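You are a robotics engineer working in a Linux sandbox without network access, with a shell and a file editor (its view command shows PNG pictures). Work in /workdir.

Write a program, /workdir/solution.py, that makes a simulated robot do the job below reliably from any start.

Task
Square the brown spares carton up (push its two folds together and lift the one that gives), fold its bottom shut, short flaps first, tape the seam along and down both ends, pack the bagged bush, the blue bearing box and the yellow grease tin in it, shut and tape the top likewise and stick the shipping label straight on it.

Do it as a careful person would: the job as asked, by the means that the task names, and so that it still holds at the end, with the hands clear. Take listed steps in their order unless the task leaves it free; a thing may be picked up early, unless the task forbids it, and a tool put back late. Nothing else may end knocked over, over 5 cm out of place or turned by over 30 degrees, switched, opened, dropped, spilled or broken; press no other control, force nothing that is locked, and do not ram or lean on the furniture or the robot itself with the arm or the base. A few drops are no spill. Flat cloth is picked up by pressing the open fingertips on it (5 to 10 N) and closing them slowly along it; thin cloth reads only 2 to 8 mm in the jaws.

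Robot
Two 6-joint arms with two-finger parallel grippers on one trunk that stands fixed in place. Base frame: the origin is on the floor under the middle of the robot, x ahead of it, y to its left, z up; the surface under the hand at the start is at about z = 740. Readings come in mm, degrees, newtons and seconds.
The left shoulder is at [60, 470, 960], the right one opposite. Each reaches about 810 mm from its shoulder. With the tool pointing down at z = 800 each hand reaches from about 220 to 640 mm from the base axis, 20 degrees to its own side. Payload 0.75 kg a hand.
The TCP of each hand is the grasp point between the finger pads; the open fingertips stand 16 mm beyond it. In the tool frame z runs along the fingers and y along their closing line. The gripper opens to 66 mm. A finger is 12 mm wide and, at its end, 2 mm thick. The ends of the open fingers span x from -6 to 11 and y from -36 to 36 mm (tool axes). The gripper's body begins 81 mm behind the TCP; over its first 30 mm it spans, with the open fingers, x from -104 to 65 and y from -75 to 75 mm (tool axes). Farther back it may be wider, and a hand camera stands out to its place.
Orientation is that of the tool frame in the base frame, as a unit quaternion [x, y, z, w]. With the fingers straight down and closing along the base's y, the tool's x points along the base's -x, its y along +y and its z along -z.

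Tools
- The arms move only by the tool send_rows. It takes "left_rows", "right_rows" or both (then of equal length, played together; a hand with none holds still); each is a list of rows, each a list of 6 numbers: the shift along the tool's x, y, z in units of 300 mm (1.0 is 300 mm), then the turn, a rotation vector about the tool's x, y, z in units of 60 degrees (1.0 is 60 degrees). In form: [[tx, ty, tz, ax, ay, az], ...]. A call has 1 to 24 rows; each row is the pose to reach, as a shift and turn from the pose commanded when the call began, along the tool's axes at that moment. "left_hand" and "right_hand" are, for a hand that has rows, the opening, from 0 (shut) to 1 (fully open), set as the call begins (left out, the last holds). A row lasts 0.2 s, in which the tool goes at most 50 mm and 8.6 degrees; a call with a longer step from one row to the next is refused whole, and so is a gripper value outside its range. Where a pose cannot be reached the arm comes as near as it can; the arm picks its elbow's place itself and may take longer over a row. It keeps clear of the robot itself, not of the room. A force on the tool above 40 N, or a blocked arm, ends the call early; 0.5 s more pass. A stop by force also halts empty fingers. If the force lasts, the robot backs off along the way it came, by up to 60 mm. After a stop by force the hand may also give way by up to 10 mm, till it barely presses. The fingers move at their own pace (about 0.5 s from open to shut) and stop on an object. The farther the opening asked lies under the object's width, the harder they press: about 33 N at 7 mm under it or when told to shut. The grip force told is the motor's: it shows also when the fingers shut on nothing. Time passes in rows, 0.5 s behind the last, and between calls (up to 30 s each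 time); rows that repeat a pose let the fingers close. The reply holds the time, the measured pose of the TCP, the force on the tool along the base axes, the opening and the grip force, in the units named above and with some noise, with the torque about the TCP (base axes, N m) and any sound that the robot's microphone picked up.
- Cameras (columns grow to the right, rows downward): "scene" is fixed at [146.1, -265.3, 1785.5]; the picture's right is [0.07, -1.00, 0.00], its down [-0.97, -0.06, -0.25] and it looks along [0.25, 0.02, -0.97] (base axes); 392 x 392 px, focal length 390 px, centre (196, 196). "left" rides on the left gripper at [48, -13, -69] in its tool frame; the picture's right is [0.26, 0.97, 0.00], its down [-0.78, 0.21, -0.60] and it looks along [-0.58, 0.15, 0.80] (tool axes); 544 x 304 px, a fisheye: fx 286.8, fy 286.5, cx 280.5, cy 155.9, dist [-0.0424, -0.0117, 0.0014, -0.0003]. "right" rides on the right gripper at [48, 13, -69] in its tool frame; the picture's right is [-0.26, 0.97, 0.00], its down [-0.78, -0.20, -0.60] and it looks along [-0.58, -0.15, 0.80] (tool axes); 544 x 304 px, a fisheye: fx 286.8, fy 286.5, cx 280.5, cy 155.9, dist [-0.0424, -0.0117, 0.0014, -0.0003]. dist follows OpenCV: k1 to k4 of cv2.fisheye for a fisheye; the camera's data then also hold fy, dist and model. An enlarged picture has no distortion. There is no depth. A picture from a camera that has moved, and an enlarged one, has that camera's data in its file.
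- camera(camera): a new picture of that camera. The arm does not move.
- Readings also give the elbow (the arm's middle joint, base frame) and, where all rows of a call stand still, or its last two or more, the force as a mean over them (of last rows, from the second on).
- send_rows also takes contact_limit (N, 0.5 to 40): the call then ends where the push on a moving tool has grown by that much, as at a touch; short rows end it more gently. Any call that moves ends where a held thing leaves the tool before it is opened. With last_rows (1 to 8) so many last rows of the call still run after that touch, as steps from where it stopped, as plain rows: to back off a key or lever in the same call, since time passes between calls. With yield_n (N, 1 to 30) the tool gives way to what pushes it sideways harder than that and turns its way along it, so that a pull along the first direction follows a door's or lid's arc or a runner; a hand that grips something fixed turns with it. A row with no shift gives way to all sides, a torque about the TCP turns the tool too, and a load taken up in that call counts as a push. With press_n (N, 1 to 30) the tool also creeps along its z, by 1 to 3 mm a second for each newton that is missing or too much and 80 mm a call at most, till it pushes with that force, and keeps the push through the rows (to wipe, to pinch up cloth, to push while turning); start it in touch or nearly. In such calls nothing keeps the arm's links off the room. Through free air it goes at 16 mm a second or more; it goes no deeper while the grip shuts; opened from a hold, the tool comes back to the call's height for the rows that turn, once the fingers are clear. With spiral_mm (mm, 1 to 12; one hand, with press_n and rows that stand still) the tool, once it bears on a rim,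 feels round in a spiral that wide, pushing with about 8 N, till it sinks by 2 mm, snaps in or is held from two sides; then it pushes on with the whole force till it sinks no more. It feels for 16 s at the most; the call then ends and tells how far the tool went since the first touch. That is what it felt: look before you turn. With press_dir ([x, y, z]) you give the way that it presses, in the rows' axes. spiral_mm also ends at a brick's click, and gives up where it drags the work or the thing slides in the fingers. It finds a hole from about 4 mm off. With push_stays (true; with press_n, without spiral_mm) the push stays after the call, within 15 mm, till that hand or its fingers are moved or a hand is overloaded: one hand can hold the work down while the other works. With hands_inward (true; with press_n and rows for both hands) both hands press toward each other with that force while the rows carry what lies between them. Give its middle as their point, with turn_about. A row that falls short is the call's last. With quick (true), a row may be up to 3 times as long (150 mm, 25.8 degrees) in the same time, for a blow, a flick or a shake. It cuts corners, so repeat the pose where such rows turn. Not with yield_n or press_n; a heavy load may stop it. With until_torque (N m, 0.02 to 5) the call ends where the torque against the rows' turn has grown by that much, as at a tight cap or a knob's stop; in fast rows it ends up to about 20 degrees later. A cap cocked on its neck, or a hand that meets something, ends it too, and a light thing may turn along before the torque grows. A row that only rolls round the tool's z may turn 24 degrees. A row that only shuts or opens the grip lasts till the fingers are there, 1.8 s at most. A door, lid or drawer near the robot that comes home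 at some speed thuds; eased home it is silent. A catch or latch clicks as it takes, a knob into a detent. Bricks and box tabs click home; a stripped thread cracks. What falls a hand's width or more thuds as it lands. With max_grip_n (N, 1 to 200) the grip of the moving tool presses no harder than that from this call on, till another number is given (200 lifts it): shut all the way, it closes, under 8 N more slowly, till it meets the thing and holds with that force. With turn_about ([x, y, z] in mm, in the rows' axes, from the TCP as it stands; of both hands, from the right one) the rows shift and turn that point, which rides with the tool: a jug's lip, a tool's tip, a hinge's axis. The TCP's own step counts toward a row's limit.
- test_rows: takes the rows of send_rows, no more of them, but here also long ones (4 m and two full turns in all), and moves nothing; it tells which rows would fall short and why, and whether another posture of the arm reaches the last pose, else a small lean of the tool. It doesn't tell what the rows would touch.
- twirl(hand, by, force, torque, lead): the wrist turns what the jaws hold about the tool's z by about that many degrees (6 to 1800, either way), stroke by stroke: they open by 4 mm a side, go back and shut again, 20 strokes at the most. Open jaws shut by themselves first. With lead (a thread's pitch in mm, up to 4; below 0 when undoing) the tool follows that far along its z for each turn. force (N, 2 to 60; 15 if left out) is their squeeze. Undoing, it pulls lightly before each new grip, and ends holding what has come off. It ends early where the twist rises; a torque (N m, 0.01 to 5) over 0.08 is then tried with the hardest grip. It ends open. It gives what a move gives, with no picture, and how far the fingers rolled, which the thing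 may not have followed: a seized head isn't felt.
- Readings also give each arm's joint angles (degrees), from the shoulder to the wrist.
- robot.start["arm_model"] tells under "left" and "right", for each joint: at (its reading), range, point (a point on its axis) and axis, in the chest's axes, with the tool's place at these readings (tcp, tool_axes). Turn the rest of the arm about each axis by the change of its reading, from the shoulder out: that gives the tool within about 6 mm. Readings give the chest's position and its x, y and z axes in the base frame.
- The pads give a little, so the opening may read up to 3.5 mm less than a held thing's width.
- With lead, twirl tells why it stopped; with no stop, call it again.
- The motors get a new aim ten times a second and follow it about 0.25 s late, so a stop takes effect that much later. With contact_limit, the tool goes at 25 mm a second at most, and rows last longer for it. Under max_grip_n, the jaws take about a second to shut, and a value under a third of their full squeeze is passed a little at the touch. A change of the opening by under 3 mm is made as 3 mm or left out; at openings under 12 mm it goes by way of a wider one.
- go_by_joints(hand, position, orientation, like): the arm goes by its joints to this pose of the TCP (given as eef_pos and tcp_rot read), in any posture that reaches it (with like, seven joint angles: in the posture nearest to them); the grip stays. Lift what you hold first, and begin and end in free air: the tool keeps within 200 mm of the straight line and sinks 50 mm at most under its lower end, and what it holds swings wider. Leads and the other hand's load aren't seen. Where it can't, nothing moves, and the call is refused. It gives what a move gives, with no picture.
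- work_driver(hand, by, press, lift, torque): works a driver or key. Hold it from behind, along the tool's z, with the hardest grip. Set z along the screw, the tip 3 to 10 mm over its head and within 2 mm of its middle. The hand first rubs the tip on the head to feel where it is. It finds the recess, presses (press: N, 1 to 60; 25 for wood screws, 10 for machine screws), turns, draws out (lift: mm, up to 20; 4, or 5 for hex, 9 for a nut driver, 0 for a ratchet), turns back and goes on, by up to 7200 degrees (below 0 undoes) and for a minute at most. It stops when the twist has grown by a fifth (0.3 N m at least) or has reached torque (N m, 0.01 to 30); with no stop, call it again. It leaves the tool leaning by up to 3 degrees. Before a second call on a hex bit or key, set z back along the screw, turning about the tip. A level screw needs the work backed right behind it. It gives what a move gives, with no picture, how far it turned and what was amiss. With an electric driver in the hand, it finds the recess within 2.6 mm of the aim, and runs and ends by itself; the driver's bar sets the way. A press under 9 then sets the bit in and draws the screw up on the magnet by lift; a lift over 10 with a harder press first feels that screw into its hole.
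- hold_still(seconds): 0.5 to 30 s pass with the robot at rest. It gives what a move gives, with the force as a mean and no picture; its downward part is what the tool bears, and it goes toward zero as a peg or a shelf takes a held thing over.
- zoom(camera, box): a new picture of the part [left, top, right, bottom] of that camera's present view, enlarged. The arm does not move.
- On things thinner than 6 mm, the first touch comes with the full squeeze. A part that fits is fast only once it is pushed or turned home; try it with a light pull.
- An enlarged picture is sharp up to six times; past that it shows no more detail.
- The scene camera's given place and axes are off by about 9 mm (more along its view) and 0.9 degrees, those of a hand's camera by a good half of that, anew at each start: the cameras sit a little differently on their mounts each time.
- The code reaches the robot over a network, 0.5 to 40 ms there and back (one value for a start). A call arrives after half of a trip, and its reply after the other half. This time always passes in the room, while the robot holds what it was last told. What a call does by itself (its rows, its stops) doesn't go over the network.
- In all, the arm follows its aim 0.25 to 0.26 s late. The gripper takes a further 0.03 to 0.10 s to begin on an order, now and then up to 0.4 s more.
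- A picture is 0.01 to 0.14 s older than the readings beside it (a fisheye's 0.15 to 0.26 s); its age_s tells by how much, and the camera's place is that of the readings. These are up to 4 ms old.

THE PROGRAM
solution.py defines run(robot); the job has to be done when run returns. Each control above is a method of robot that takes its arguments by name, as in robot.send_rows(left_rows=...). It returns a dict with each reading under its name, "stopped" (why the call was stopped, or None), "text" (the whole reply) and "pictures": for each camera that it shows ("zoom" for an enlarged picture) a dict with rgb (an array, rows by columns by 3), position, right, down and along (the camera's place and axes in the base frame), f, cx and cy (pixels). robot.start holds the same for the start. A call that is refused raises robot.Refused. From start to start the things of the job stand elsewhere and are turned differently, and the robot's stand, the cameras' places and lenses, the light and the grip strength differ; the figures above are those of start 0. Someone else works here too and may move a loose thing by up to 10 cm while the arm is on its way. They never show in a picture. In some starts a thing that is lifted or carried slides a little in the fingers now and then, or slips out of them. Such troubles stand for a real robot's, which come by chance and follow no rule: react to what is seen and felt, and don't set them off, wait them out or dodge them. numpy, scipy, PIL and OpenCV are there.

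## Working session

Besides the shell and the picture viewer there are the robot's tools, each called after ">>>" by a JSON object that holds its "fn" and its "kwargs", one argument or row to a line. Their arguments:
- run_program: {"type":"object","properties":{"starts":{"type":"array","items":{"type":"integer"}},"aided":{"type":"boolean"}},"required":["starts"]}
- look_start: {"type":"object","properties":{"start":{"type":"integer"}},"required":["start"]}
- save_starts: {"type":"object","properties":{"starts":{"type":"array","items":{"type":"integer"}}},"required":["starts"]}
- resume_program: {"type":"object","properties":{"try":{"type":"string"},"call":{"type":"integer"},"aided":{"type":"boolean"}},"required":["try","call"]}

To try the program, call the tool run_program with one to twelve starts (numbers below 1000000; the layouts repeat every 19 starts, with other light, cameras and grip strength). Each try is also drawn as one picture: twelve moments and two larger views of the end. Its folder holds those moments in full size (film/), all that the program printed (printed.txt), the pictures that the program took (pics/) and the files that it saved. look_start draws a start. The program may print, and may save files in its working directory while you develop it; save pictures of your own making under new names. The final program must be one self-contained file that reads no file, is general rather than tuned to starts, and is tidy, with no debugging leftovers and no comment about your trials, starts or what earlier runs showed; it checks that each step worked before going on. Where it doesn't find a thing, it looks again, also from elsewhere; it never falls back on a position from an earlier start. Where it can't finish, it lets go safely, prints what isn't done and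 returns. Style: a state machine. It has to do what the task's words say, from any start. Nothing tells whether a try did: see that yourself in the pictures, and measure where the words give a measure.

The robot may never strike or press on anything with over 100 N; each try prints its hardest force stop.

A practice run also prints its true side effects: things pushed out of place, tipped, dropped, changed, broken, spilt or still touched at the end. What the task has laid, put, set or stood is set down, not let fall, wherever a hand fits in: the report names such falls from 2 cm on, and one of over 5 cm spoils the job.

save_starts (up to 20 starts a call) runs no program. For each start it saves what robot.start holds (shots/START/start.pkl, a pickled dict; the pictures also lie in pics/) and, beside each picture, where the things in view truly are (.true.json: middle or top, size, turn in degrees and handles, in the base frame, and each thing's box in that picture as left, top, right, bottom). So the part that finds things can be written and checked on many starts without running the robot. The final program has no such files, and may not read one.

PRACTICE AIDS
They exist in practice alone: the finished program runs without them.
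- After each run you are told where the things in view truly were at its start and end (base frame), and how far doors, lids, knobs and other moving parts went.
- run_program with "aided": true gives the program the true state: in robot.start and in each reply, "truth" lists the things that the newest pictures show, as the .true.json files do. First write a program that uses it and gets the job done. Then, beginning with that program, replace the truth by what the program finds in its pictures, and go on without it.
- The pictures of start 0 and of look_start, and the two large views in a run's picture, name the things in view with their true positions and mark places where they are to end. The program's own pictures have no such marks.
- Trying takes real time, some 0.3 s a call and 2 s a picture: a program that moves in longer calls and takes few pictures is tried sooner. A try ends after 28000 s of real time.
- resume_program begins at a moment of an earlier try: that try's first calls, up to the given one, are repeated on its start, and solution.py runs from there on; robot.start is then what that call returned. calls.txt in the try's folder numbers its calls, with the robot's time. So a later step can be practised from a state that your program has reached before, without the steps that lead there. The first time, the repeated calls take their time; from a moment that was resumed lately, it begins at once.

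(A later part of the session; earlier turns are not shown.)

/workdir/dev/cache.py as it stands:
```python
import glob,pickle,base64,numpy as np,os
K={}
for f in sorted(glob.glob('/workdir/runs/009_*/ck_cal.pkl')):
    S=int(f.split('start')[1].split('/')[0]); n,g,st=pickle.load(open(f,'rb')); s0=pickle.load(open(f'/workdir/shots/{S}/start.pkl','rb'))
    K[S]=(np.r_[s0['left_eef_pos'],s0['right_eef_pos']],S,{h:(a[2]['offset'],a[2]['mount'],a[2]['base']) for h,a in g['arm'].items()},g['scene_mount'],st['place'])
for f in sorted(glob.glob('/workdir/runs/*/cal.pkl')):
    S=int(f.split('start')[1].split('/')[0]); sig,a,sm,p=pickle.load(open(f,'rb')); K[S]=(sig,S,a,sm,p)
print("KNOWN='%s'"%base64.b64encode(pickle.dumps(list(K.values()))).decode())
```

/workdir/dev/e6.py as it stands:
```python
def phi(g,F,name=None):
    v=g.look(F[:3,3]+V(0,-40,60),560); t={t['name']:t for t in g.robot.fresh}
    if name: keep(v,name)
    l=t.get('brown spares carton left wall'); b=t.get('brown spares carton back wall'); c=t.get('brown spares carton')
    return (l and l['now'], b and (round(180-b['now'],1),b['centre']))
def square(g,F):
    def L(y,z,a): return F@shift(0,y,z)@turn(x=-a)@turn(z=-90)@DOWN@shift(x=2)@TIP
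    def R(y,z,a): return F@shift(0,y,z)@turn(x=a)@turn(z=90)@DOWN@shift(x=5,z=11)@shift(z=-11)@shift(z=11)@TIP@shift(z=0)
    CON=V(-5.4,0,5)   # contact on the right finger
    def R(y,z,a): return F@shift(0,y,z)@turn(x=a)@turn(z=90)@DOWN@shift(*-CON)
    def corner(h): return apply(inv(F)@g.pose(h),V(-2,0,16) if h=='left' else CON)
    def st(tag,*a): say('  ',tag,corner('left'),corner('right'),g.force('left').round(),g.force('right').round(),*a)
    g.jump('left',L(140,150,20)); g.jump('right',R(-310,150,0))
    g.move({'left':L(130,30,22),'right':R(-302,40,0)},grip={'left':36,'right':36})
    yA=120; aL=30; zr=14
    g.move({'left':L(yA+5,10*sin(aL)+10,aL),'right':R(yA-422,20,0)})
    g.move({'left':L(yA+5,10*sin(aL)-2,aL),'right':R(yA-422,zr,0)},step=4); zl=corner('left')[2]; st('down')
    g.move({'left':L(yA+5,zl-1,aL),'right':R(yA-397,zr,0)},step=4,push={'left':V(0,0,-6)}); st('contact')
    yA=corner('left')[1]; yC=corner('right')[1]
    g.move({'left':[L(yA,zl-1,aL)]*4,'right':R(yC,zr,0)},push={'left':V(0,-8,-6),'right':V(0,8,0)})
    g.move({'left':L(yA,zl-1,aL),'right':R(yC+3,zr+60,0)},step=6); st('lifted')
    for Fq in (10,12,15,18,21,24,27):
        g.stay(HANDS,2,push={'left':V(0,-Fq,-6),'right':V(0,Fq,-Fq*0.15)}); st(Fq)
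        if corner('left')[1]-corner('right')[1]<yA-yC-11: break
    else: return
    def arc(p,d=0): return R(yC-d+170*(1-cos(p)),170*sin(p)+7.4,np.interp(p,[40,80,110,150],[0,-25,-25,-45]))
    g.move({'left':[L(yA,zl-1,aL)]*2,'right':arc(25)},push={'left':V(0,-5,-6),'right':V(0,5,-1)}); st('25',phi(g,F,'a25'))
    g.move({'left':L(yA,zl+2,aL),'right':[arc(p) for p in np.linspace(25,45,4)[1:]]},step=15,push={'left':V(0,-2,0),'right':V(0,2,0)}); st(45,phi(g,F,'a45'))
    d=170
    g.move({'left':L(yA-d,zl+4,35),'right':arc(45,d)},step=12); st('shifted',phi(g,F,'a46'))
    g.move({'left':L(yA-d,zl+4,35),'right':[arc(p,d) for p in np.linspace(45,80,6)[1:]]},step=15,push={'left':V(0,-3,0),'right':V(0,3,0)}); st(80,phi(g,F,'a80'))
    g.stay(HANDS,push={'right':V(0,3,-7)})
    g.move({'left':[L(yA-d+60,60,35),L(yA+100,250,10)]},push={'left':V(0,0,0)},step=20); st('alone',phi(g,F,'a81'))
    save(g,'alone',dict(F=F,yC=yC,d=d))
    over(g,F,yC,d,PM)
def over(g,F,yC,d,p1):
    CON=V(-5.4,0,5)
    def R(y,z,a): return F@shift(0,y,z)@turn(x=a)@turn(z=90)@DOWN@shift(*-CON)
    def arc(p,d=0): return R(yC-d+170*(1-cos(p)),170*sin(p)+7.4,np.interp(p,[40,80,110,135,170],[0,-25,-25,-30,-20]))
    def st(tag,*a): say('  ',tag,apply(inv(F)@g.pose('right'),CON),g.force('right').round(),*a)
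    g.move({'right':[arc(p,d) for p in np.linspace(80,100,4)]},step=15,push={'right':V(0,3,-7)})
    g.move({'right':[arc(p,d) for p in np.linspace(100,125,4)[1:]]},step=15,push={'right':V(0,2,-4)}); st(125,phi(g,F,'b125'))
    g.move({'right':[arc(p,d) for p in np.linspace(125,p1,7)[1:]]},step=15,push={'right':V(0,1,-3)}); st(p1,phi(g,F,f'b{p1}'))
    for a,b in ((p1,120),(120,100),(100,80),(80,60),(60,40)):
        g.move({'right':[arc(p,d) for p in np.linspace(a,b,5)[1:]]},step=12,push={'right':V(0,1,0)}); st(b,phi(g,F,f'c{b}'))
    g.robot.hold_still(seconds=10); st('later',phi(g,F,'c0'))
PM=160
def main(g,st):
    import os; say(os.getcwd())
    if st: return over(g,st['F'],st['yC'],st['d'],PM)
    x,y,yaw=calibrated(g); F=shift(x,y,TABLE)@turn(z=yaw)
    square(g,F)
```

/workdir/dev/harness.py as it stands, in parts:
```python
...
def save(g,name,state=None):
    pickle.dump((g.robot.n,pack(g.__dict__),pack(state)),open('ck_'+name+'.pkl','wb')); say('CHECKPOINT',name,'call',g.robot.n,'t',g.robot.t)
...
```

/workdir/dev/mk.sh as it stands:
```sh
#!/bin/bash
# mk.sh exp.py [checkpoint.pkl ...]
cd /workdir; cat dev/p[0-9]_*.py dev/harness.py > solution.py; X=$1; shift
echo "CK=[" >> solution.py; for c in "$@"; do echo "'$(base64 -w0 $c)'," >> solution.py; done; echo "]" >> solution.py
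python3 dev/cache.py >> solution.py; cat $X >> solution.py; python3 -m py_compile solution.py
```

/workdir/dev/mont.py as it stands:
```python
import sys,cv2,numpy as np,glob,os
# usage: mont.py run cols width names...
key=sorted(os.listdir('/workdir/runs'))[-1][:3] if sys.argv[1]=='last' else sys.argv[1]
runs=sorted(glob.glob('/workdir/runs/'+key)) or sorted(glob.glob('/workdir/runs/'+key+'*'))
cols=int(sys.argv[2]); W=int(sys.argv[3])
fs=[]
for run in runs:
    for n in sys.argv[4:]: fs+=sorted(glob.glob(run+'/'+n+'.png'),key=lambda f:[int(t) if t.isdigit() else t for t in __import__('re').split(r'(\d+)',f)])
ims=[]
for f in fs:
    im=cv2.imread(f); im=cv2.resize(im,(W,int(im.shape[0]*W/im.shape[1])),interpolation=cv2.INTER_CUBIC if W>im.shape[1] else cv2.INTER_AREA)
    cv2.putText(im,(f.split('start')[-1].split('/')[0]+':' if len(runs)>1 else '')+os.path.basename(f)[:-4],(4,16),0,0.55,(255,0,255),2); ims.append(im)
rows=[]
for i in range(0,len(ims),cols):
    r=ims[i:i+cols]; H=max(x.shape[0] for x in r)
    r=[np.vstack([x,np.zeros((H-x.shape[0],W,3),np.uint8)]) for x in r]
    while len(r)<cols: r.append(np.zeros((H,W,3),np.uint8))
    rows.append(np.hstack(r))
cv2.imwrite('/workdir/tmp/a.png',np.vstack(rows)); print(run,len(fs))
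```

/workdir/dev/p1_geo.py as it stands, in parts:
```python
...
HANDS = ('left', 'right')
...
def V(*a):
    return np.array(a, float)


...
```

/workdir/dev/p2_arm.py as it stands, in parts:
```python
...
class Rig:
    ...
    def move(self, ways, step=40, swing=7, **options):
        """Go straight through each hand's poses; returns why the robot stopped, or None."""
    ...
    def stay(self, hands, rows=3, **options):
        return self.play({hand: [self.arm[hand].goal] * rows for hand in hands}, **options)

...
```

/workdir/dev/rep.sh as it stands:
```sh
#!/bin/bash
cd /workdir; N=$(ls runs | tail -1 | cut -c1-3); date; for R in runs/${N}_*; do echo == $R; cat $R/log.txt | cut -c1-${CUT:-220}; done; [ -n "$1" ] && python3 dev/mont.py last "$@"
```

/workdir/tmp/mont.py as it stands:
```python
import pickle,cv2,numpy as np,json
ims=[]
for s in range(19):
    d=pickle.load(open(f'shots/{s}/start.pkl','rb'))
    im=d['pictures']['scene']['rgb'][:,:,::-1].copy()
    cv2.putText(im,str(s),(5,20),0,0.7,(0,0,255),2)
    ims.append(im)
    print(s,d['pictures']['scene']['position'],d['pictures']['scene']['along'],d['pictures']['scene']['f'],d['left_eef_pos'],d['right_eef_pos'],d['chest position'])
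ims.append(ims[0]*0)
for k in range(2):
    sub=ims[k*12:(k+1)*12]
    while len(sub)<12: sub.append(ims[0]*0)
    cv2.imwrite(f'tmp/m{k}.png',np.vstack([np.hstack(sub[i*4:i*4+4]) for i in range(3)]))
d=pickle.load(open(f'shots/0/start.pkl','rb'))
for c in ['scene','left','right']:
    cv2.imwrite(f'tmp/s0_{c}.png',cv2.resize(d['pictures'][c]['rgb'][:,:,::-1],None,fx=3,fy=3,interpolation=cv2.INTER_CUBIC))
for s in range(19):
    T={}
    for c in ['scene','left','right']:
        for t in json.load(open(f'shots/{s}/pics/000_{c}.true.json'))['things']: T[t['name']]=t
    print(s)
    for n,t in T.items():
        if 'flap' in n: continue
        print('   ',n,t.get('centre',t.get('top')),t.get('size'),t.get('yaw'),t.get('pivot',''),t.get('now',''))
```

>>> {"fn": "run_program", "kwargs": {
  "starts": [15],
  "aided": true
}}

```text
start 15: the program ran to its end; ended at 20 s after 15 calls; force stops 0; side effects: spares carton back is still touched; spares carton left is still touched; picture: runs/016_start15/film.png
truly, at the start (base frame, mm): brown spares carton middle [320.0, -45.0, 742.0], turned -90.0 degrees; bagged bush middle [311.0, 337.0, 760.0], turned 94.0 degrees; brown spares carton inside top [275.0, -45.0, 828.0], turned -90.0 degrees; blue bearing box middle [373.0, 262.0, 751.0], turned -104.0 degrees; yellow grease tin middle [337.0, 143.0, 755.0], turned -172.0 degrees; shipping label middle [450.0, 180.0, 815.0], turned -90.0 degrees; label feeder middle [476.0, 180.0, 777.0], turned -90.0 degrees; brown spares carton left wall middle [320.0, -10.0, 749.0], turned to 2.0 degrees (shut 90.0, open 0.0); brown spares carton left bottom flap middle [230.0, -10.0, 749.0], turned to 0.0 degrees (shut 90.0, open 0.0); brown spares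 carton front bottom flap middle [226.0, -45.0, 742.0], turned to 0.0 degrees (shut 90.0, open 0.0); brown spares carton left top flap middle [410.0, -10.0, 749.0], turned to 0.0 degrees (shut 90.0, open 0.0); brown spares carton front top flap middle [414.0, -45.0, 742.0], turned to 0.0 degrees (shut 90.0, open 0.0); brown spares carton back wall middle [320.0, -215.0, 752.0], turned to 178.0 degrees (shut 90.0, open 0.0); brown spares carton back bottom flap middle [226.0, -215.0, 752.0], turned to 0.0 degrees (shut 90.0, open 0.0); brown spares carton back top flap middle [414.0, -215.0, 752.0], turned to 0.0 degrees (shut 90.0, open 0.0)
truly, at the end (base frame, mm): brown spares carton middle [321.0, -35.0, 760.0], turned -89.0 degrees; bagged bush middle [311.0, 337.0, 760.0], turned 94.0 degrees; brown spares carton inside top [276.0, -22.0, 846.0], turned -89.0 degrees; blue bearing box middle [373.0, 262.0, 751.0], turned -104.0 degrees; yellow grease tin middle [337.0, 143.0, 755.0], turned -172.0 degrees; shipping label middle [450.0, 180.0, 815.0], turned -90.0 degrees; brown spares carton left wall middle [321.0, 1.0, 762.0], turned to 2.1 degrees (shut 90.0, open 0.0); brown spares carton right wall middle [323.0, -237.0, 795.0], turned to 2.1 degrees (shut 90.0, open 0.0); brown spares carton left top flap middle [411.0, 2.0, 762.0], turned to 0.0 degrees (shut 90.0, open 0.0); brown spares carton back wall middle [323.0, -201.0, 797.0], turned to 178.0 degrees (shut 90.0, open 0.0); brown spares carton right bottom flap middle [233.0, -238.0, 795.0], turned to -0.0 degrees (shut 90.0, open 0.0); brown spares carton right top flap middle [413.0, -236.0, 795.0], turned to -0.0 degrees (shut 90.0, open 0.0); brown spares carton left bottom flap middle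 [231.0, 0.0, 762.0], turned to 0.0 degrees (shut 90.0, open 0.0); red tape gun middle [349.0, -466.0, 769.0], turned 10.0 degrees; brown spares carton front top flap middle [415.0, -34.0, 760.0], turned to 0.0 degrees (shut 90.0, open 0.0); brown spares carton back bottom flap middle [229.0, -202.0, 797.0], turned to 0.0 degrees (shut 90.0, open 0.0)
truly, parts that move: brown spares carton left wall turns from 90 (shut) to 0 (open) degrees: 2 at the start, 2 to 2.1 on the way, 2.1 at the end; brown spares carton left bottom flap turns from 90 (shut) to 0 (open) degrees: 0 at the start, 0 to 0 on the way, 0 at the end; brown spares carton front bottom flap turns from 90 (shut) to 0 (open) degrees: 0 at the start, 0 to 0 on the way, 0 at the end; brown spares carton left top flap turns from 90 (shut) to 0 (open) degrees: 0 at the start, 0 to 0 on the way, 0 at the end; brown spares carton front top flap turns from 90 (shut) to 0 (open) degrees: 0 at the start, 0 to 0 on the way, 0 at the end; brown spares carton back wall turns from 90 (shut) to 0 (open) degrees: 178 at the start, 178 to 178 on the way, 178 at the end; brown spares carton back bottom flap turns from 90 (shut) to 0 (open) degrees: 0 at the start, 0 to 0 on the way, 0 at the end; brown spares carton back top flap turns from 90 (shut) to 0 (open) degrees: 0 at the start, 0 to 0 on the way, 0 at the end
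```

```bash
cd /workdir && dev/rep.sh 6 230 'a8*' 'b*' 'c*'
```

```text
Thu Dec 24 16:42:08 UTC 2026
== runs/016_start15
/workdir/runs/016_start15
   down [ -0.2 127.4   5.4] [  -2.9 -303.    12.5] [-2.  3.  6.] [-0.  0.  2.]
   contact [  1.3 127.1   5.8] [   0.2 -282.4   13.5] [-1.  4. 11.] [-1. -4.  1.]
   lifted [  0.9 126.8   5.9] [   1.3 -276.3   75.7] [2. 5. 5.] [ 0. -5. -1.]
   10 [  0.9 126.9   5.8] [   1.7 -276.1   76.1] [2. 6. 7.] [ 0. -7. -0.]
   12 [  1.2 127.    5.8] [   1.7 -276.1   76.1] [-0.  9.  6.] [ 0. -9. -2.]
   15 [  1.3 126.8   5.9] [   2.3 -275.7   76.1] [-2. 16.  5.] [  1. -13.   0.]
   18 [  0.9 126.7   6. ] [   2.9 -276.3   76.6] [-0. 14.  6.] [ -0. -14.   1.]
   21 [  1.  126.3   6.3] [   2.9 -276.3   76.6] [-0. 18.  8.] [  1. -17.   1.]
   24 [  1.2 126.    6.6] [   2.6 -275.9   76.6] [-1. 18.  7.] [  1. -18.   1.]
   27 [  1.6 125.1   7.1] [   3.6 -275.3   77. ] [-1. 24.  7.] [  1. -24.   3.]Traceback (most recent call last):
  File "/workdir/dev/mont.py", line 19, in <module>
    cv2.imwrite('/workdir/tmp/a.png',np.vstack(rows)); print(run,len(fs))
                                     ~~~~~~~~~^^^^^^
    return _nx.concatenate(arrs, 0, dtype=dtype, casting=casting)
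           ~~~~~~~~~~~~~~~^^^^^^^^^^^^^^^^^^^^^^^^^^^^^^^^^^^^^^^
ValueError: need at least one array to concatenate
```

```bash
cd /workdir && python3 - <<'E'
s=open('dev/e6.py').read()
s=s.replace("aL=30","aL=24")
i=s.index("    g.move({'left':L(yA,zl-1,aL),'right':R(yC+3"); j=s.index("    def arc(p,d=0)")
s=s[:i]+'''    g.move({'left':L(yA,zl-1,aL),'right':R(yC,zr+14,0)},step=6); st('lifted')
    g.stay(HANDS,6,push={'left':V(0,-20,-7),'right':V(0,20,-1)}); st('20N')
    g.move({'left':L(yA,zl-1,aL),'right':R(yC+3,zr+60,0)},step=6); st('up')
    for Fq in (24,27,30):
        if corner('left')[1]-corner('right')[1]<yA-yC-13: break
        g.stay(HANDS,2,push={'left':V(0,-Fq,-6),'right':V(0,Fq,-Fq*0.15)}); st(Fq)
    else: return
'''+s[j:]
s=s.replace("d=170","d=170 if g.S==15 else 110").replace("over(g,F,yC,d,PM)","over(g,F,yC,d,PM if g.S==15 else 135)")
open('dev/e6.py','w').write(s)
E
dev/mk.sh dev/e6.py
```

```text
(no output)
```

>>> {"fn": "run_program", "kwargs": {
  "starts": [15,13],
  "aided": true
}}

```text
start 15: the program ran to its end; ended at 57 s after 38 calls; force stops 2, the hardest at 51 N; side effects: none; picture: runs/017_start15/film.png
truly, at the start (base frame, mm): brown spares carton middle [320.0, -45.0, 742.0], turned -90.0 degrees; bagged bush middle [311.0, 337.0, 760.0], turned 94.0 degrees; brown spares carton inside top [275.0, -45.0, 828.0], turned -90.0 degrees; blue bearing box middle [373.0, 262.0, 751.0], turned -104.0 degrees; yellow grease tin middle [337.0, 143.0, 755.0], turned -172.0 degrees; shipping label middle [450.0, 180.0, 815.0], turned -90.0 degrees; label feeder middle [476.0, 180.0, 777.0], turned -90.0 degrees; brown spares carton left wall middle [320.0, -10.0, 749.0], turned to 2.0 degrees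 (shut 90.0, open 0.0); brown spares carton left bottom flap middle [230.0, -10.0, 749.0], turned to 0.0 degrees (shut 90.0, open 0.0); brown spares carton front bottom flap middle [226.0, -45.0, 742.0], turned to 0.0 degrees (shut 90.0, open 0.0); brown spares carton left top flap middle [410.0, -10.0, 749.0], turned to 0.0 degrees (shut 90.0, open 0.0); brown spares carton front top flap middle [414.0, -45.0, 742.0], turned to 0.0 degrees (shut 90.0, open 0.0); brown spares carton back wall middle [320.0, -215.0, 752.0], turned to 178.0 degrees (shut 90.0, open 0.0); brown spares carton back bottom flap middle [226.0, -215.0, 752.0], turned to 0.0 degrees (shut 90.0, open 0.0); brown spares carton back top flap middle [414.0, -215.0, 752.0], turned to 0.0 degrees (shut 90.0, open 0.0)
truly, at the end (base frame, mm): brown spares carton middle [318.0, -195.0, 742.0], turned -91.0 degrees; bagged bush middle [311.0, 337.0, 760.0], turned 94.0 degrees; blue bearing box middle [373.0, 262.0, 751.0], turned -104.0 degrees; yellow grease tin middle [337.0, 143.0, 755.0], turned -172.0 degrees; shipping label middle [450.0, 180.0, 815.0], turned -90.0 degrees; red tape gun middle [349.0, -466.0, 769.0], turned 10.0 degrees; brown spares carton right wall middle [316.0, -329.0, 828.0], turned to 81.8 degrees (shut 90.0, open 0.0); brown spares carton right top flap middle [406.0, -330.0, 827.0], turned to -0.0 degrees (shut 90.0, open 0.0); brown spares carton right bottom flap middle [226.0, -327.0, 827.0], turned to -0.0 degrees (shut 90.0, open 0.0); brown spares carton back wall middle [318.0, -219.0, 914.0], turned to 98.2 degrees (shut 90.0, open 0.0); brown spares carton back top flap middle [412.0, -220.0, 914.0], turned to 0.0 degrees (shut 90.0, open 0.0); brown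 spares carton back bottom flap middle [224.0, -217.0, 914.0], turned to 0.0 degrees (shut 90.0, open 0.0); label feeder middle [476.0, 180.0, 777.0], turned -90.0 degrees; brown spares carton front top flap middle [412.0, -197.0, 742.0], turned to 0.2 degrees (shut 90.0, open 0.0); brown spares carton front bottom flap middle [225.0, -193.0, 742.0], turned to 0.4 degrees (shut 90.0, open 0.0); brown spares carton left wall middle [320.0, -85.0, 828.0], turned to 81.8 degrees (shut 90.0, open 0.0)
truly, parts that move: brown spares carton left wall turns from 90 (shut) to 0 (open) degrees: 2 at the start, 2 to 135 on the way, 81.8 at the end; brown spares carton left bottom flap turns from 90 (shut) to 0 (open) degrees: 0 at the start, 0 to 0 on the way, 0 at the end; brown spares carton front bottom flap turns from 90 (shut) to 0 (open) degrees: 0 at the start, 0 to 0.4 on the way, 0.4 at the end; brown spares carton left top flap turns from 90 (shut) to 0 (open) degrees: 0 at the start, 0 to 0 on the way, 0 at the end; brown spares carton front top flap turns from 90 (shut) to 0 (open) degrees: 0 at the start, 0 to 0.2 on the way, 0.2 at the end; brown spares carton back wall turns from 90 (shut) to 0 (open) degrees: 178 at the start, 45 to 178 on the way, 98.2 at the end; brown spares carton back bottom flap turns from 90 (shut) to 0 (open) degrees: 0 at the start, 0 to 0 on the way, 0 at the end; brown spares carton back top flap turns from 90 (shut) to 0 (open) degrees: 0 at the start, 0 to 0 on the way, 0 at the end

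start 13: the program ran to its end; ended at 56 s after 38 calls; force stops 0; side effects: none; picture: runs/017_start13/film.png
truly, at the start (base frame, mm): brown spares carton middle [370.0, -145.0, 742.0], turned -90.0 degrees; bagged bush middle [369.0, 117.0, 760.0], turned 138.0 degrees; brown spares carton inside top [325.0, -145.0, 828.0], turned -90.0 degrees; blue bearing box middle [284.0, 238.0, 751.0], turned -159.0 degrees; yellow grease tin middle [261.0, 49.0, 755.0], turned -103.0 degrees; shipping label middle [500.0, 80.0, 815.0], turned -90.0 degrees; label feeder middle [526.0, 80.0, 777.0], turned -90.0 degrees; brown spares carton left bottom flap middle [280.0, -110.0, 749.0], turned to 0.0 degrees (shut 90.0, open 0.0); brown spares carton left wall middle [370.0, -110.0, 749.0], turned to 2.0 degrees (shut 90.0, open 0.0); brown spares carton front bottom flap middle [276.0, -145.0, 742.0], turned to 0.0 degrees (shut 90.0, open 0.0); brown spares carton left top flap middle [460.0, -110.0, 749.0], turned to 0.0 degrees (shut 90.0, open 0.0); brown spares carton back bottom flap middle [276.0, -315.0, 752.0], turned to 0.0 degrees (shut 90.0, open 0.0); brown spares carton back wall middle [370.0, -315.0, 752.0], turned to 178.0 degrees (shut 90.0, open 0.0); brown spares carton front top flap middle [464.0, -145.0, 742.0], turned to 0.0 degrees (shut 90.0, open 0.0); brown spares carton back top flap middle [464.0, -315.0, 752.0], turned to 0.0 degrees (shut 90.0, open 0.0)
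truly, at the end (base frame, mm): brown spares carton middle [371.0, -245.0, 742.0], turned -89.0 degrees; bagged bush middle [369.0, 117.0, 760.0], turned 138.0 degrees; blue bearing box middle [284.0, 238.0, 751.0], turned -159.0 degrees; yellow grease tin middle [261.0, 49.0, 755.0], turned -103.0 degrees; shipping label middle [500.0, 80.0, 815.0], turned -90.0 degrees; brown spares carton right wall middle [373.0, -416.0, 811.0], turned to 54.0 degrees (shut 90.0, open 0.0); red tape gun middle [399.0, -566.0, 769.0], turned 10.0 degrees; brown spares carton right bottom flap middle [283.0, -417.0, 811.0], turned to 0.2 degrees (shut 90.0, open 0.0); brown spares carton right top flap middle [463.0, -415.0, 811.0], turned to -0.0 degrees (shut 90.0, open 0.0); brown spares carton back wall middle [372.0, -344.0, 883.0], turned to 126.0 degrees (shut 90.0, open 0.0); brown spares carton back bottom flap middle [278.0, -345.0, 883.0], turned to 0.0 degrees (shut 90.0, open 0.0); brown spares carton back top flap middle [466.0, -343.0, 883.0], turned to 0.0 degrees (shut 90.0, open 0.0); label feeder middle [526.0, 80.0, 777.0], turned -90.0 degrees; brown spares carton front bottom flap middle [277.0, -246.0, 742.0], turned to 0.5 degrees (shut 90.0, open 0.0); brown spares carton front top flap middle [465.0, -244.0, 742.0], turned to 0.4 degrees (shut 90.0, open 0.0); brown spares carton left wall middle [370.0, -173.0, 814.0], turned to 54.0 degrees (shut 90.0, open 0.0)
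truly, parts that move: brown spares carton left bottom flap turns from 90 (shut) to 0 (open) degrees: 0 at the start, 0 to 0 on the way, 0 at the end; brown spares carton left wall turns from 90 (shut) to 0 (open) degrees: 2 at the start, 2 to 135 on the way, 54 at the end; brown spares carton front bottom flap turns from 90 (shut) to 0 (open) degrees: 0 at the start, 0 to 0.6 on the way, 0.5 at the end; brown spares carton left top flap turns from 90 (shut) to 0 (open) degrees: 0 at the start, 0 to 0 on the way, 0 at the end; brown spares carton back bottom flap turns from 90 (shut) to 0 (open) degrees: 0 at the start, 0 to 0 on the way, 0 at the end; brown spares carton back wall turns from 90 (shut) to 0 (open) degrees: 178 at the start, 45 to 178 on the way, 126 at the end; brown spares carton front top flap turns from 90 (shut) to 0 (open) degrees: 0 at the start, 0 to 0.4 on the way, 0.4 at the end; brown spares carton back top flap turns from 90 (shut) to 0 (open) degrees: 0 at the start, 0 to 0 on the way, 0 at the end
```

```bash
cd /workdir && dev/rep.sh 6 230 'a8*' 'b*' 'c*'
```

```text
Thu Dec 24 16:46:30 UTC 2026
== runs/017_start13
/workdir/runs/017_start13
   down [ -1.8 126.6   4. ] [  -1.1 -301.2   13.8] [-2.  5.  6.] [ 0. -0.  1.]
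   contact [  1.6 128.1   3.7] [  -2.2 -282.5   12.5] [-0.  2.  9.] [-1. -3. -0.]
   lifted [  0.  127.9   4.1] [  -1.6 -281.7   28.1] [2. 3. 4.] [-0. -5. -1.]
   20N [  1.2 126.5   4.7] [  -1.6 -281.4   28.6] [ 1. 16.  6.] [  2. -16.  -1.]
   up [ -2.3 124.6   4.1] [   1.3 -270.3   76.4] [ 0. 12. -1.] [ -1. -10.   0.]
   25 [ -2.4 125.7   3.8] [   0.  -268.2   80.6] [2. 2. 4.] [-2. -6. -1.] (26.1, (26.1, [371.0, -291.0, 820.0]))
   45 [  1.9 131.8   4.1] [   0.2 -235.6  127.5] [ 1.  1. -3.] [-0. -3. -2.] (40.9, (40.9, [373.0, -259.0, 864.0]))
   shifted [ 2.8 22.5  9.2] [  -0.2 -343.4  127.6] [-2.  6.  0.] [ 3. -2. -0.] (42.8, (42.8, [373.0, -367.0, 867.0]))
   80 [ 1.4 18.6 10.5] [  -0.8 -251.7  173.8] [-1.  6. -0.] [-3. -4.  4.] (83.0, (83.0, [372.0, -274.0, 918.0]))
   alone [ -0.1 229.5 248.7] [  -0.1 -251.4  173.8] [-1. -2. -2.] [-1. -4. 11.] (80.6, (80.6, [372.0, -274.0, 913.0]))
CHECKPOINT alone call 21 t 29.7
   125 [  -3.5 -122.5  143.4] [-3. -2.  0.] (126.6, (126.6, [370.0, -144.0, 882.0]))
   135 [  -0.6 -103.2  127. ] [-2. -6.  5.] (135.0, (135.0, [370.0, -125.0, 865.0]))
   120 [  -1.9 -136.4  155.6] [3. 2. 0.] (120.1, (120.1, [370.0, -160.0, 892.0]))
   100 [  -1.1 -190.7  176. ] [3. 3. 2.] (100.3, (100.3, [371.0, -214.0, 913.0]))
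   80 [  -0.4 -251.4  175.9] [1. 1. 3.] (79.6, (79.6, [371.0, -275.0, 913.0]))
   60 [   0.1 -306.8  154.9] [ 3. -0. -0.] (59.1, (59.1, [372.0, -332.0, 891.0]))
   40 [  -0.3 -350.7  114.8] [ 1. -0.  1.] (54.0, (54.0, [372.0, -344.0, 883.0]))
   later [  -0.3 -350.7  114.8] [ 1. -0.  1.] (54.0, (54.0, [372.0, -344.0, 883.0]))
== runs/017_start15
/workdir/runs/017_start15
   down [ -0.7 127.8   4.7] [  -2.6 -302.7   12.5] [-4.  7. 10.] [-0.  0.  1.]
   contact [ -0.4 127.5   4.8] [   0.4 -281.4   13.7] [-3.  6. 12.] [-1. -5.  0.]
   lifted [  1.  127.5   4.8] [   1.5 -280.6   29. ] [1. 5. 5.] [ 0. -6. -3.]
   20N [  0.7 127.6   4.6] [   1.4 -280.4   29. ] [-0. 20.  6.] [  0. -18.   0.]
   up [ -1.3 124.5   4.9] [   2.2 -269.5   77.6] [-0. 14. -1.] [  0. -11.   0.]
   25 [ -1.2 125.    4.8] [   1.4 -267.4   80.6] [1. 1. 5.] [-1. -6. -0.] (25.6, (25.6, [320.0, -192.0, 819.0]))
   45 [  0.3 131.4   4.7] [   1.  -234.7  127.2] [ 1.  3. -3.] [-0. -4.  0.] (40.4, (40.4, [321.0, -159.0, 863.0]))
   shifted [  0.7 -38.5   8.6] [  -2.  -399.6  127.4] [-2.  6. -0.] [ 4. -2.  0.] (45.3, (45.3, [319.0, -324.0, 867.0]))
   80 [  2.6 -41.3   9.7] [   0.5 -311.6  173.8] [-3.  7. -1.] [-4. -4.  6.] (82.0, (82.0, [322.0, -236.0, 917.0]))
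   alone [  2.8 227.8 250.3] [   0.7 -310.3  173.2] [ 0. -0. -2.] [-1. -4.  8.] (78.9, (78.9, [322.0, -234.0, 912.0]))
CHECKPOINT alone call 21 t 29.9
   125 [  -2.7 -179.8  143.6] [-1. -2.  2.] (125.8, (125.8, [321.0, -102.0, 883.0]))
  STOP #25 stopped in row 9 (right hand): the force on the tool passed its limit at 46 N (the readings are from after the stop); the commanded pose is now the measured one
   160 [  15.4 -153.   126.5] [ 1. -0.  2.] (135.0, (135.0, [322.0, -75.0, 865.0]))
  STOP #27 stopped in row 5 (right hand): the force on the tool passed its limit at 51 N (the readings are from after the stop); the commanded pose is now the measured one
   120 [  18.4 -151.6  127.1] [-0. -1.  5.] (135.0, (135.0, [322.0, -74.0, 865.0]))
   100 [  -1.3 -249.7  177.2] [2. 2. 1.] (96.6, (96.6, [319.0, -175.0, 914.0]))
   80 [  -0.5 -307.7  177.4] [ 2.  1. -1.] (82.0, (82.0, [318.0, -218.0, 914.0]))
   60 [   0.  -362.7  156.9] [ 3.  1. -1.] (81.8, (81.8, [318.0, -219.0, 914.0]))
   40 [  -2.  -409.4  116.4] [ 0. -0.  2.] (81.8, (81.8, [318.0, -219.0, 914.0]))
   later [  -2.  -409.4  116.4] [ 0. -0.  2.] (81.8, (81.8, [318.0, -219.0, 914.0]))
/workdir/runs/017_start15 20
```

```bash
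cd /workdir && python3 - <<'E'
s=open('dev/e6.py').read()
i=s.index("    g.move({'right':[arc(p,d) for p in np.linspace(100,125")
s=s[:i]+'''    g.move({'right':[arc(p,d) for p in np.linspace(100,p1,7)[1:]]},step=15,push={'right':V(0,1,-3)}); st(p1,phi(g,F))
    g.robot.hold_still(seconds=10); st('held',phi(g,F))
    for a,b in ((p1,115),(115,100),(100,85),(85,70),(70,50)):
        g.move({'right':[arc(p,d) for p in np.linspace(a,b,5)[1:]]},step=12,push={'right':V(0,1,0)}); st(b,phi(g,F))
    g.robot.hold_still(seconds=20); st('later',phi(g,F,'c0'))
    save(g,'sq',dict(F=F))
PM=130
'''+s[s.index("def main"):]
open('dev/e6.py','w').write(s)
E
dev/mk.sh dev/e6.py runs/017_start13/ck_alone.pkl
```

```text
(no output)
```

>>> {"fn": "resume_program", "kwargs": {
  "try": "017_start13",
  "call": 21,
  "aided": true
}}

```text
start 13: the program ran to its end; ended at 72 s after 17 calls; force stops 0; side effects: spares carton back is still touched; picture: runs/018_start13/film.png
truly, at the start (base frame, mm): brown spares carton middle [370.0, -145.0, 742.0], turned -90.0 degrees; bagged bush middle [369.0, 117.0, 760.0], turned 138.0 degrees; brown spares carton inside top [325.0, -145.0, 828.0], turned -90.0 degrees; blue bearing box middle [284.0, 238.0, 751.0], turned -159.0 degrees; yellow grease tin middle [261.0, 49.0, 755.0], turned -103.0 degrees; shipping label middle [500.0, 80.0, 815.0], turned -90.0 degrees; label feeder middle [526.0, 80.0, 777.0], turned -90.0 degrees; brown spares carton left bottom flap middle [280.0, -110.0, 749.0], turned to 0.0 degrees (shut 90.0, open 0.0); brown spares carton left wall middle [370.0, -110.0, 749.0], turned to 2.0 degrees (shut 90.0, open 0.0); brown spares carton front bottom flap middle [276.0,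 -145.0, 742.0], turned to 0.0 degrees (shut 90.0, open 0.0); brown spares carton left top flap middle [460.0, -110.0, 749.0], turned to 0.0 degrees (shut 90.0, open 0.0); brown spares carton back bottom flap middle [276.0, -315.0, 752.0], turned to 0.0 degrees (shut 90.0, open 0.0); brown spares carton back wall middle [370.0, -315.0, 752.0], turned to 178.0 degrees (shut 90.0, open 0.0); brown spares carton front top flap middle [464.0, -145.0, 742.0], turned to 0.0 degrees (shut 90.0, open 0.0); brown spares carton back top flap middle [464.0, -315.0, 752.0], turned to 0.0 degrees (shut 90.0, open 0.0)
truly, at the end (base frame, mm): brown spares carton middle [371.0, -243.0, 742.0], turned -90.0 degrees; bagged bush middle [369.0, 117.0, 760.0], turned 138.0 degrees; brown spares carton inside top [327.0, -243.0, 828.0], turned -90.0 degrees; blue bearing box middle [284.0, 238.0, 751.0], turned -159.0 degrees; yellow grease tin middle [261.0, 49.0, 755.0], turned -103.0 degrees; shipping label middle [500.0, 80.0, 815.0], turned -90.0 degrees; brown spares carton right wall middle [371.0, -421.0, 806.0], turned to 48.3 degrees (shut 90.0, open 0.0); brown spares carton back wall middle [371.0, -356.0, 872.0], turned to 131.7 degrees (shut 90.0, open 0.0); brown spares carton right bottom flap middle [282.0, -421.0, 806.0], turned to 0.2 degrees (shut 90.0, open 0.0); brown spares carton right top flap middle [461.0, -421.0, 806.0], turned to -0.0 degrees (shut 90.0, open 0.0); red tape gun middle [399.0, -566.0, 769.0], turned 10.0 degrees; brown spares carton back bottom flap middle [278.0, -357.0, 872.0], turned to 0.0 degrees (shut 90.0, open 0.0); brown spares carton back top flap middle [465.0, -356.0, 872.0], turned to 0.0 degrees (shut 90.0, open 0.0); label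 feeder middle [526.0, 80.0, 777.0], turned -90.0 degrees; brown spares carton front bottom flap middle [278.0, -243.0, 742.0], turned to 0.5 degrees (shut 90.0, open 0.0); brown spares carton front top flap middle [465.0, -243.0, 742.0], turned to 0.4 degrees (shut 90.0, open 0.0)
truly, parts that move: brown spares carton left bottom flap turns from 90 (shut) to 0 (open) degrees: 0 at the start, 0 to 0 on the way, 0 at the end; brown spares carton left wall turns from 90 (shut) to 0 (open) degrees: 2 at the start, 2 to 131.1 on the way, 48.3 at the end; brown spares carton front bottom flap turns from 90 (shut) to 0 (open) degrees: 0 at the start, 0 to 0.6 on the way, 0.5 at the end; brown spares carton left top flap turns from 90 (shut) to 0 (open) degrees: 0 at the start, 0 to 0 on the way, 0 at the end; brown spares carton back bottom flap turns from 90 (shut) to 0 (open) degrees: 0 at the start, 0 to 0 on the way, 0 at the end; brown spares carton back wall turns from 90 (shut) to 0 (open) degrees: 178 at the start, 48.9 to 178 on the way, 131.7 at the end; brown spares carton front top flap turns from 90 (shut) to 0 (open) degrees: 0 at the start, 0 to 0.4 on the way, 0.4 at the end; brown spares carton back top flap turns from 90 (shut) to 0 (open) degrees: 0 at the start, 0 to 0 on the way, 0 at the end
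```

```bash
cd /workdir && dev/rep.sh; tail -25 runs/017_start15/calls.txt | cut -c1-150
```

```text
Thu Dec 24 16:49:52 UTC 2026
== runs/018_start13
/workdir/runs/018_start13
   130 [  -3.3 -111.7  134.5] [-3. -3.  2.] (131.1, (131.1, [370.0, -133.0, 873.0]))
   held [  -3.3 -111.7  134.5] [-3. -3.  2.] (131.1, (131.1, [371.0, -132.0, 873.0]))
   115 [  -0.8 -149.1  160.6] [ 2.  2. -0.] (115.7, (115.7, [371.0, -171.0, 899.0]))
   100 [  -1.8 -192.   175.2] [1. 1. 0.] (100.1, (100.1, [371.0, -215.0, 913.0]))
   85 [  -0.8 -234.9  177.8] [3. 1. 1.] (85.0, (85.0, [371.0, -260.0, 915.0]))
   70 [   0.1 -279.1  168.4] [ 2. -0.  1.] (69.9, (69.9, [372.0, -303.0, 905.0]))
   50 [   1.2 -331.7  138.3] [ 0. -0.  3.] (49.5, (49.5, [372.0, -355.0, 875.0]))
   later [   1.2 -331.7  138.3] [ 0. -0.  3.] (48.3, (48.3, [371.0, -356.0, 872.0]))
CHECKPOINT sq call 38 t 72.4
14 18.3 s zoom
15 21.9 s send_rows
16 21.9 s zoom
17 24.4 s send_rows
18 24.4 s zoom
19 25.6 s send_rows
20 29.9 s send_rows
21 29.9 s zoom
22 31.9 s send_rows
23 33.6 s send_rows
24 33.6 s zoom
25 35.8 s send_rows
26 35.8 s zoom
27 37.3 s send_rows
28 37.3 s zoom
29 40.2 s send_rows
30 40.2 s zoom
31 42.5 s send_rows
32 42.5 s zoom
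33 44.7 s send_rows
34 44.8 s zoom
35 46.9 s send_rows
36 46.9 s zoom
37 57.4 s hold_still
38 57.4 s zoom
```

```bash
cd /workdir && grep -E "68|rel" runs/012_start15/log.txt | cut -c1-200; python3 dev/mont.py 017_start15 4 400 b160 c120 c100 c80
```

```text
   68 [ -1.1 118.6   8.3] [   2.3 -192.8  160.7] [ 1. -1.  0.] [-2. -1. -0.] ((2.0, [320.0, -9.0, 749.0]), (178.0, [320.0, -214.0, 752.0]))
   released [  3.1 129.4  22.2] [   2.5 -261.6  135.6] [ 3. -2. -2.] [ 2.  1. -1.] ((2.0, [320.0, -9.0, 749.0]), (178.0, [320.0, -214.0, 752.0]))
CHECKPOINT rel call 18 t 22.1
   rel [  2.3 167.5 239.6] [   2.9 -222.2  111.8] [ 1. -1. -1.] [0. 1. 0.] ((2.0, [320.0, -9.0, 749.0]), (178.0, [320.0, -214.0, 752.0]))
   rel [  2.3 167.4 240.9] [   1.8 -222.5  109.9] [ 2. -0. -1.] [1. 0. 0.] ((2.0, [320.0, -9.0, 749.0]), (178.0, [320.0, -214.0, 752.0]))
   rel [  2.7 167.1 242.3] [   1.7 -222.7  113.6] [ 0. -0. -1.] [ 2.  0. -2.] ((2.0, [320.0, -9.0, 749.0]), (178.0, [320.0, -214.0, 752.0]))
/workdir/runs/017_start15 4
```

View /workdir/tmp/a.png

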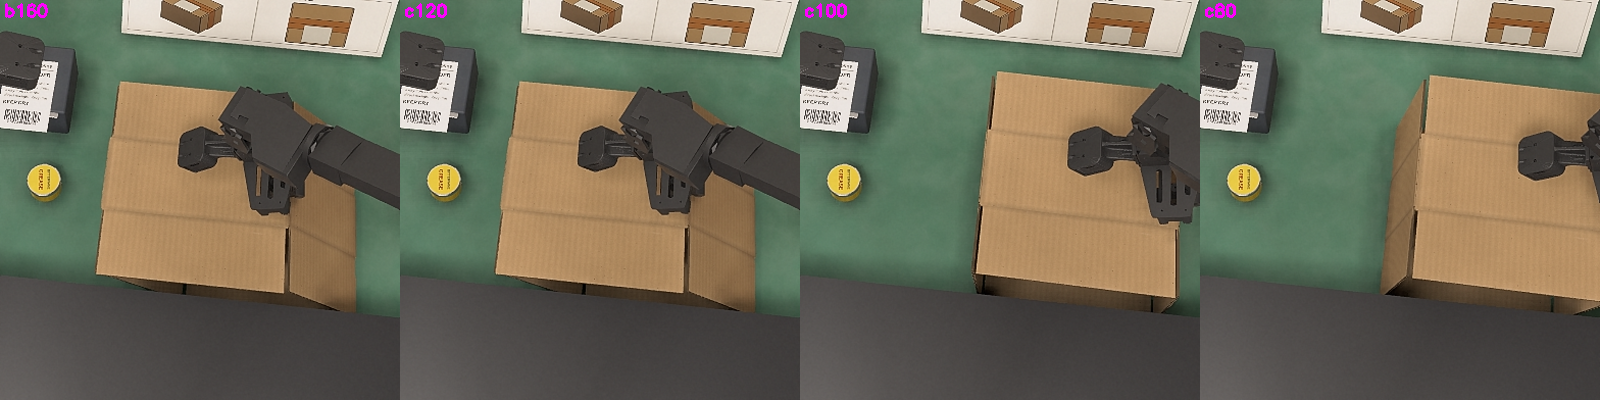

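```bash
cd /workdir && python3 - <<'E'
s=open('dev/e6.py').read()
s=s.replace("    g.robot.hold_still(seconds=10); st('held',phi(g,F))\n","""    if g.S==13:
        g.move({'right':arc(135,d)},step=5); g.stay(['right'],6,push={'right':V(0,14,-24)}); st('pressed',phi(g,F)); g.stay(['right'],3,push={'right':V(0,1,-3)})
""").replace("((p1,115),(115,100),(100,85),(85,70),(70,50))","((p1,100),(100,75),(75,45))").replace("    g.robot.hold_still(seconds=20); st('later',phi(g,F,'c0'))\n","")
open('dev/e6.py','w').write(s)
E
dev/mk.sh dev/e6.py runs/017_start13/ck_alone.pkl runs/017_start15/ck_alone.pkl
```

```text
(no output)
```

>>> {"fn": "resume_program", "kwargs": {
  "try": "017_start13",
  "call": 21
}}

```text
start 13: the program ran to its end; ended at 45 s after 13 calls; force stops 0; side effects: none; picture: runs/019_start13/film.png
truly, at the start (base frame, mm): brown spares carton middle [370.0, -145.0, 742.0], turned -90.0 degrees; bagged bush middle [369.0, 117.0, 760.0], turned 138.0 degrees; brown spares carton inside top [325.0, -145.0, 828.0], turned -90.0 degrees; blue bearing box middle [284.0, 238.0, 751.0], turned -159.0 degrees; yellow grease tin middle [261.0, 49.0, 755.0], turned -103.0 degrees; shipping label middle [500.0, 80.0, 815.0], turned -90.0 degrees; label feeder middle [526.0, 80.0, 777.0], turned -90.0 degrees; brown spares carton left bottom flap middle [280.0, -110.0, 749.0], turned to 0.0 degrees (shut 90.0, open 0.0); brown spares carton left wall middle [370.0, -110.0, 749.0], turned to 2.0 degrees (shut 90.0, open 0.0); brown spares carton front bottom flap middle [276.0, -145.0, 742.0], turned to 0.0 degrees (shut 90.0, open 0.0); brown spares carton left top flap middle [460.0, -110.0, 749.0], turned to 0.0 degrees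 (shut 90.0, open 0.0); brown spares carton back bottom flap middle [276.0, -315.0, 752.0], turned to 0.0 degrees (shut 90.0, open 0.0); brown spares carton back wall middle [370.0, -315.0, 752.0], turned to 178.0 degrees (shut 90.0, open 0.0); brown spares carton front top flap middle [464.0, -145.0, 742.0], turned to 0.0 degrees (shut 90.0, open 0.0); brown spares carton back top flap middle [464.0, -315.0, 752.0], turned to 0.0 degrees (shut 90.0, open 0.0)
truly, at the end (base frame, mm): brown spares carton middle [370.0, -243.0, 742.0], turned -89.0 degrees; bagged bush middle [369.0, 117.0, 760.0], turned 138.0 degrees; blue bearing box middle [284.0, 238.0, 751.0], turned -159.0 degrees; yellow grease tin middle [261.0, 49.0, 755.0], turned -103.0 degrees; shipping label middle [500.0, 80.0, 815.0], turned -90.0 degrees; brown spares carton right wall middle [371.0, -372.0, 828.0], turned to 85.4 degrees (shut 90.0, open 0.0); red tape gun middle [399.0, -566.0, 769.0], turned 10.0 degrees; brown spares carton right bottom flap middle [281.0, -373.0, 828.0], turned to 0.2 degrees (shut 90.0, open 0.0); brown spares carton right top flap middle [461.0, -371.0, 828.0], turned to -0.0 degrees (shut 90.0, open 0.0); brown spares carton back wall middle [370.0, -257.0, 915.0], turned to 94.6 degrees (shut 90.0, open 0.0); brown spares carton back bottom flap middle [276.0, -258.0, 915.0], turned to 0.0 degrees (shut 90.0, open 0.0); brown spares carton back top flap middle [464.0, -256.0, 915.0], turned to 0.0 degrees (shut 90.0, open 0.0); label feeder middle [526.0, 80.0, 777.0], turned -90.0 degrees; brown spares carton left wall middle [369.0, -128.0, 829.0], turned to 85.4 degrees (shut 90.0, open 0.0); brown spares carton front bottom flap middle [276.0, -244.0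, 742.0], turned to 0.5 degrees (shut 90.0, open 0.0); brown spares carton front top flap middle [464.0, -243.0, 742.0], turned to 0.4 degrees (shut 90.0, open 0.0)
truly, parts that move: brown spares carton left bottom flap turns from 90 (shut) to 0 (open) degrees: 0 at the start, 0 to 0 on the way, 0 at the end; brown spares carton left wall turns from 90 (shut) to 0 (open) degrees: 2 at the start, 2 to 135.1 on the way, 85.4 at the end; brown spares carton front bottom flap turns from 90 (shut) to 0 (open) degrees: 0 at the start, 0 to 0.5 on the way, 0.5 at the end; brown spares carton left top flap turns from 90 (shut) to 0 (open) degrees: 0 at the start, 0 to 0 on the way, 0 at the end; brown spares carton back bottom flap turns from 90 (shut) to 0 (open) degrees: 0 at the start, 0 to 0 on the way, 0 at the end; brown spares carton back wall turns from 90 (shut) to 0 (open) degrees: 178 at the start, 45 to 178 on the way, 94.6 at the end; brown spares carton front top flap turns from 90 (shut) to 0 (open) degrees: 0 at the start, 0 to 0.4 on the way, 0.4 at the end; brown spares carton back top flap turns from 90 (shut) to 0 (open) degrees: 0 at the start, 0 to 0 on the way, 0 at the end
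```

>>> {"fn": "resume_program", "kwargs": {
  "try": "017_start15",
  "call": 21
}}

```text
start 15: the program ran to its end; ended at 40 s after 9 calls; force stops 0; side effects: none; picture: runs/020_start15/film.png
truly, at the start (base frame, mm): brown spares carton middle [320.0, -45.0, 742.0], turned -90.0 degrees; bagged bush middle [311.0, 337.0, 760.0], turned 94.0 degrees; brown spares carton inside top [275.0, -45.0, 828.0], turned -90.0 degrees; blue bearing box middle [373.0, 262.0, 751.0], turned -104.0 degrees; yellow grease tin middle [337.0, 143.0, 755.0], turned -172.0 degrees; shipping label middle [450.0, 180.0, 815.0], turned -90.0 degrees; label feeder middle [476.0, 180.0, 777.0], turned -90.0 degrees; brown spares carton left wall middle [320.0, -10.0, 749.0], turned to 2.0 degrees (shut 90.0, open 0.0); brown spares carton left bottom flap middle [230.0, -10.0, 749.0], turned to 0.0 degrees (shut 90.0, open 0.0); brown spares carton front bottom flap middle [226.0, -45.0, 742.0], turned to 0.0 degrees (shut 90.0, open 0.0); brown spares carton left top flap middle [410.0, -10.0, 749.0], turned to 0.0 degrees (shut 90.0, open 0.0); brown spares carton front top flap middle [414.0, -45.0, 742.0], turned to 0.0 degrees (shut 90.0, open 0.0); brown spares carton back wall middle [320.0, -215.0, 752.0], turned to 178.0 degrees (shut 90.0, open 0.0); brown spares carton back bottom flap middle [226.0, -215.0, 752.0], turned to 0.0 degrees (shut 90.0, open 0.0); brown spares carton back top flap middle [414.0, -215.0, 752.0], turned to 0.0 degrees (shut 90.0, open 0.0)
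truly, at the end (base frame, mm): brown spares carton middle [321.0, -203.0, 742.0], turned -90.0 degrees; bagged bush middle [311.0, 337.0, 760.0], turned 94.0 degrees; blue bearing box middle [373.0, 262.0, 751.0], turned -104.0 degrees; yellow grease tin middle [337.0, 143.0, 755.0], turned -172.0 degrees; shipping label middle [450.0, 180.0, 815.0], turned -90.0 degrees; brown spares carton right wall middle [322.0, -367.0, 816.0], turned to 60.0 degrees (shut 90.0, open 0.0); red tape gun middle [349.0, -466.0, 769.0], turned 10.0 degrees; brown spares carton right bottom flap middle [232.0, -367.0, 816.0], turned to -0.0 degrees (shut 90.0, open 0.0); brown spares carton right top flap middle [412.0, -366.0, 816.0], turned to -0.0 degrees (shut 90.0, open 0.0); brown spares carton back wall middle [322.0, -288.0, 893.0], turned to 120.0 degrees (shut 90.0, open 0.0); brown spares carton back bottom flap middle [228.0, -288.0, 893.0], turned to 0.0 degrees (shut 90.0, open 0.0); brown spares carton back top flap middle [415.0, -287.0, 893.0], turned to 0.0 degrees (shut 90.0, open 0.0); label feeder middle [476.0, 180.0, 777.0], turned -90.0 degrees; brown spares carton front bottom flap middle [227.0, -203.0, 742.0], turned to 0.4 degrees (shut 90.0, open 0.0); brown spares carton front top flap middle [415.0, -202.0, 742.0], turned to 0.2 degrees (shut 90.0, open 0.0); brown spares carton left wall middle [321.0, -124.0, 818.0], turned to 60.0 degrees (shut 90.0, open 0.0)
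truly, parts that move: brown spares carton left wall turns from 90 (shut) to 0 (open) degrees: 2 at the start, 2 to 130.3 on the way, 60 at the end; brown spares carton left bottom flap turns from 90 (shut) to 0 (open) degrees: 0 at the start, 0 to 0 on the way, 0 at the end; brown spares carton front bottom flap turns from 90 (shut) to 0 (open) degrees: 0 at the start, 0 to 0.4 on the way, 0.4 at the end; brown spares carton left top flap turns from 90 (shut) to 0 (open) degrees: 0 at the start, 0 to 0 on the way, 0 at the end; brown spares carton front top flap turns from 90 (shut) to 0 (open) degrees: 0 at the start, 0 to 0.2 on the way, 0.2 at the end; brown spares carton back wall turns from 90 (shut) to 0 (open) degrees: 178 at the start, 49.7 to 178 on the way, 120 at the end; brown spares carton back bottom flap turns from 90 (shut) to 0 (open) degrees: 0 at the start, 0 to 0 on the way, 0 at the end; brown spares carton back top flap turns from 90 (shut) to 0 (open) degrees: 0 at the start, 0 to 0 on the way, 0 at the end
```

```bash
cd /workdir && cat runs/019*/log.txt runs/020*/log.txt
```

```text
/workdir/runs/019_start13
   130 [  -3.3 -111.7  134.5] [-3. -2.  2.] (None, None)
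   pressed [ -2.2 -95.3 126.2] [ -1. -10.  28.] (None, None)
   100 [  -0.7 -191.2  173.7] [3. 2. 1.] (None, None)
   75 [   0.2 -264.9  170.3] [2. 0. 0.] (None, None)
   45 [  -0.  -341.5  125.4] [1. 0. 1.] (None, None)
CHECKPOINT sq call 34 t 44.6
/workdir/runs/020_start15
   130 [  -3.5 -169.7  135.5] [ 0. -1.  3.] (None, None)
   100 [  -1.3 -250.1  172.8] [ 2.  2. -1.] (None, None)
   75 [  -1.9 -323.2  170.6] [2. 2. 0.] (None, None)
   45 [  -1.1 -400.8  126.9] [1. 1. 1.] (None, None)
CHECKPOINT sq call 30 t 40.1
```

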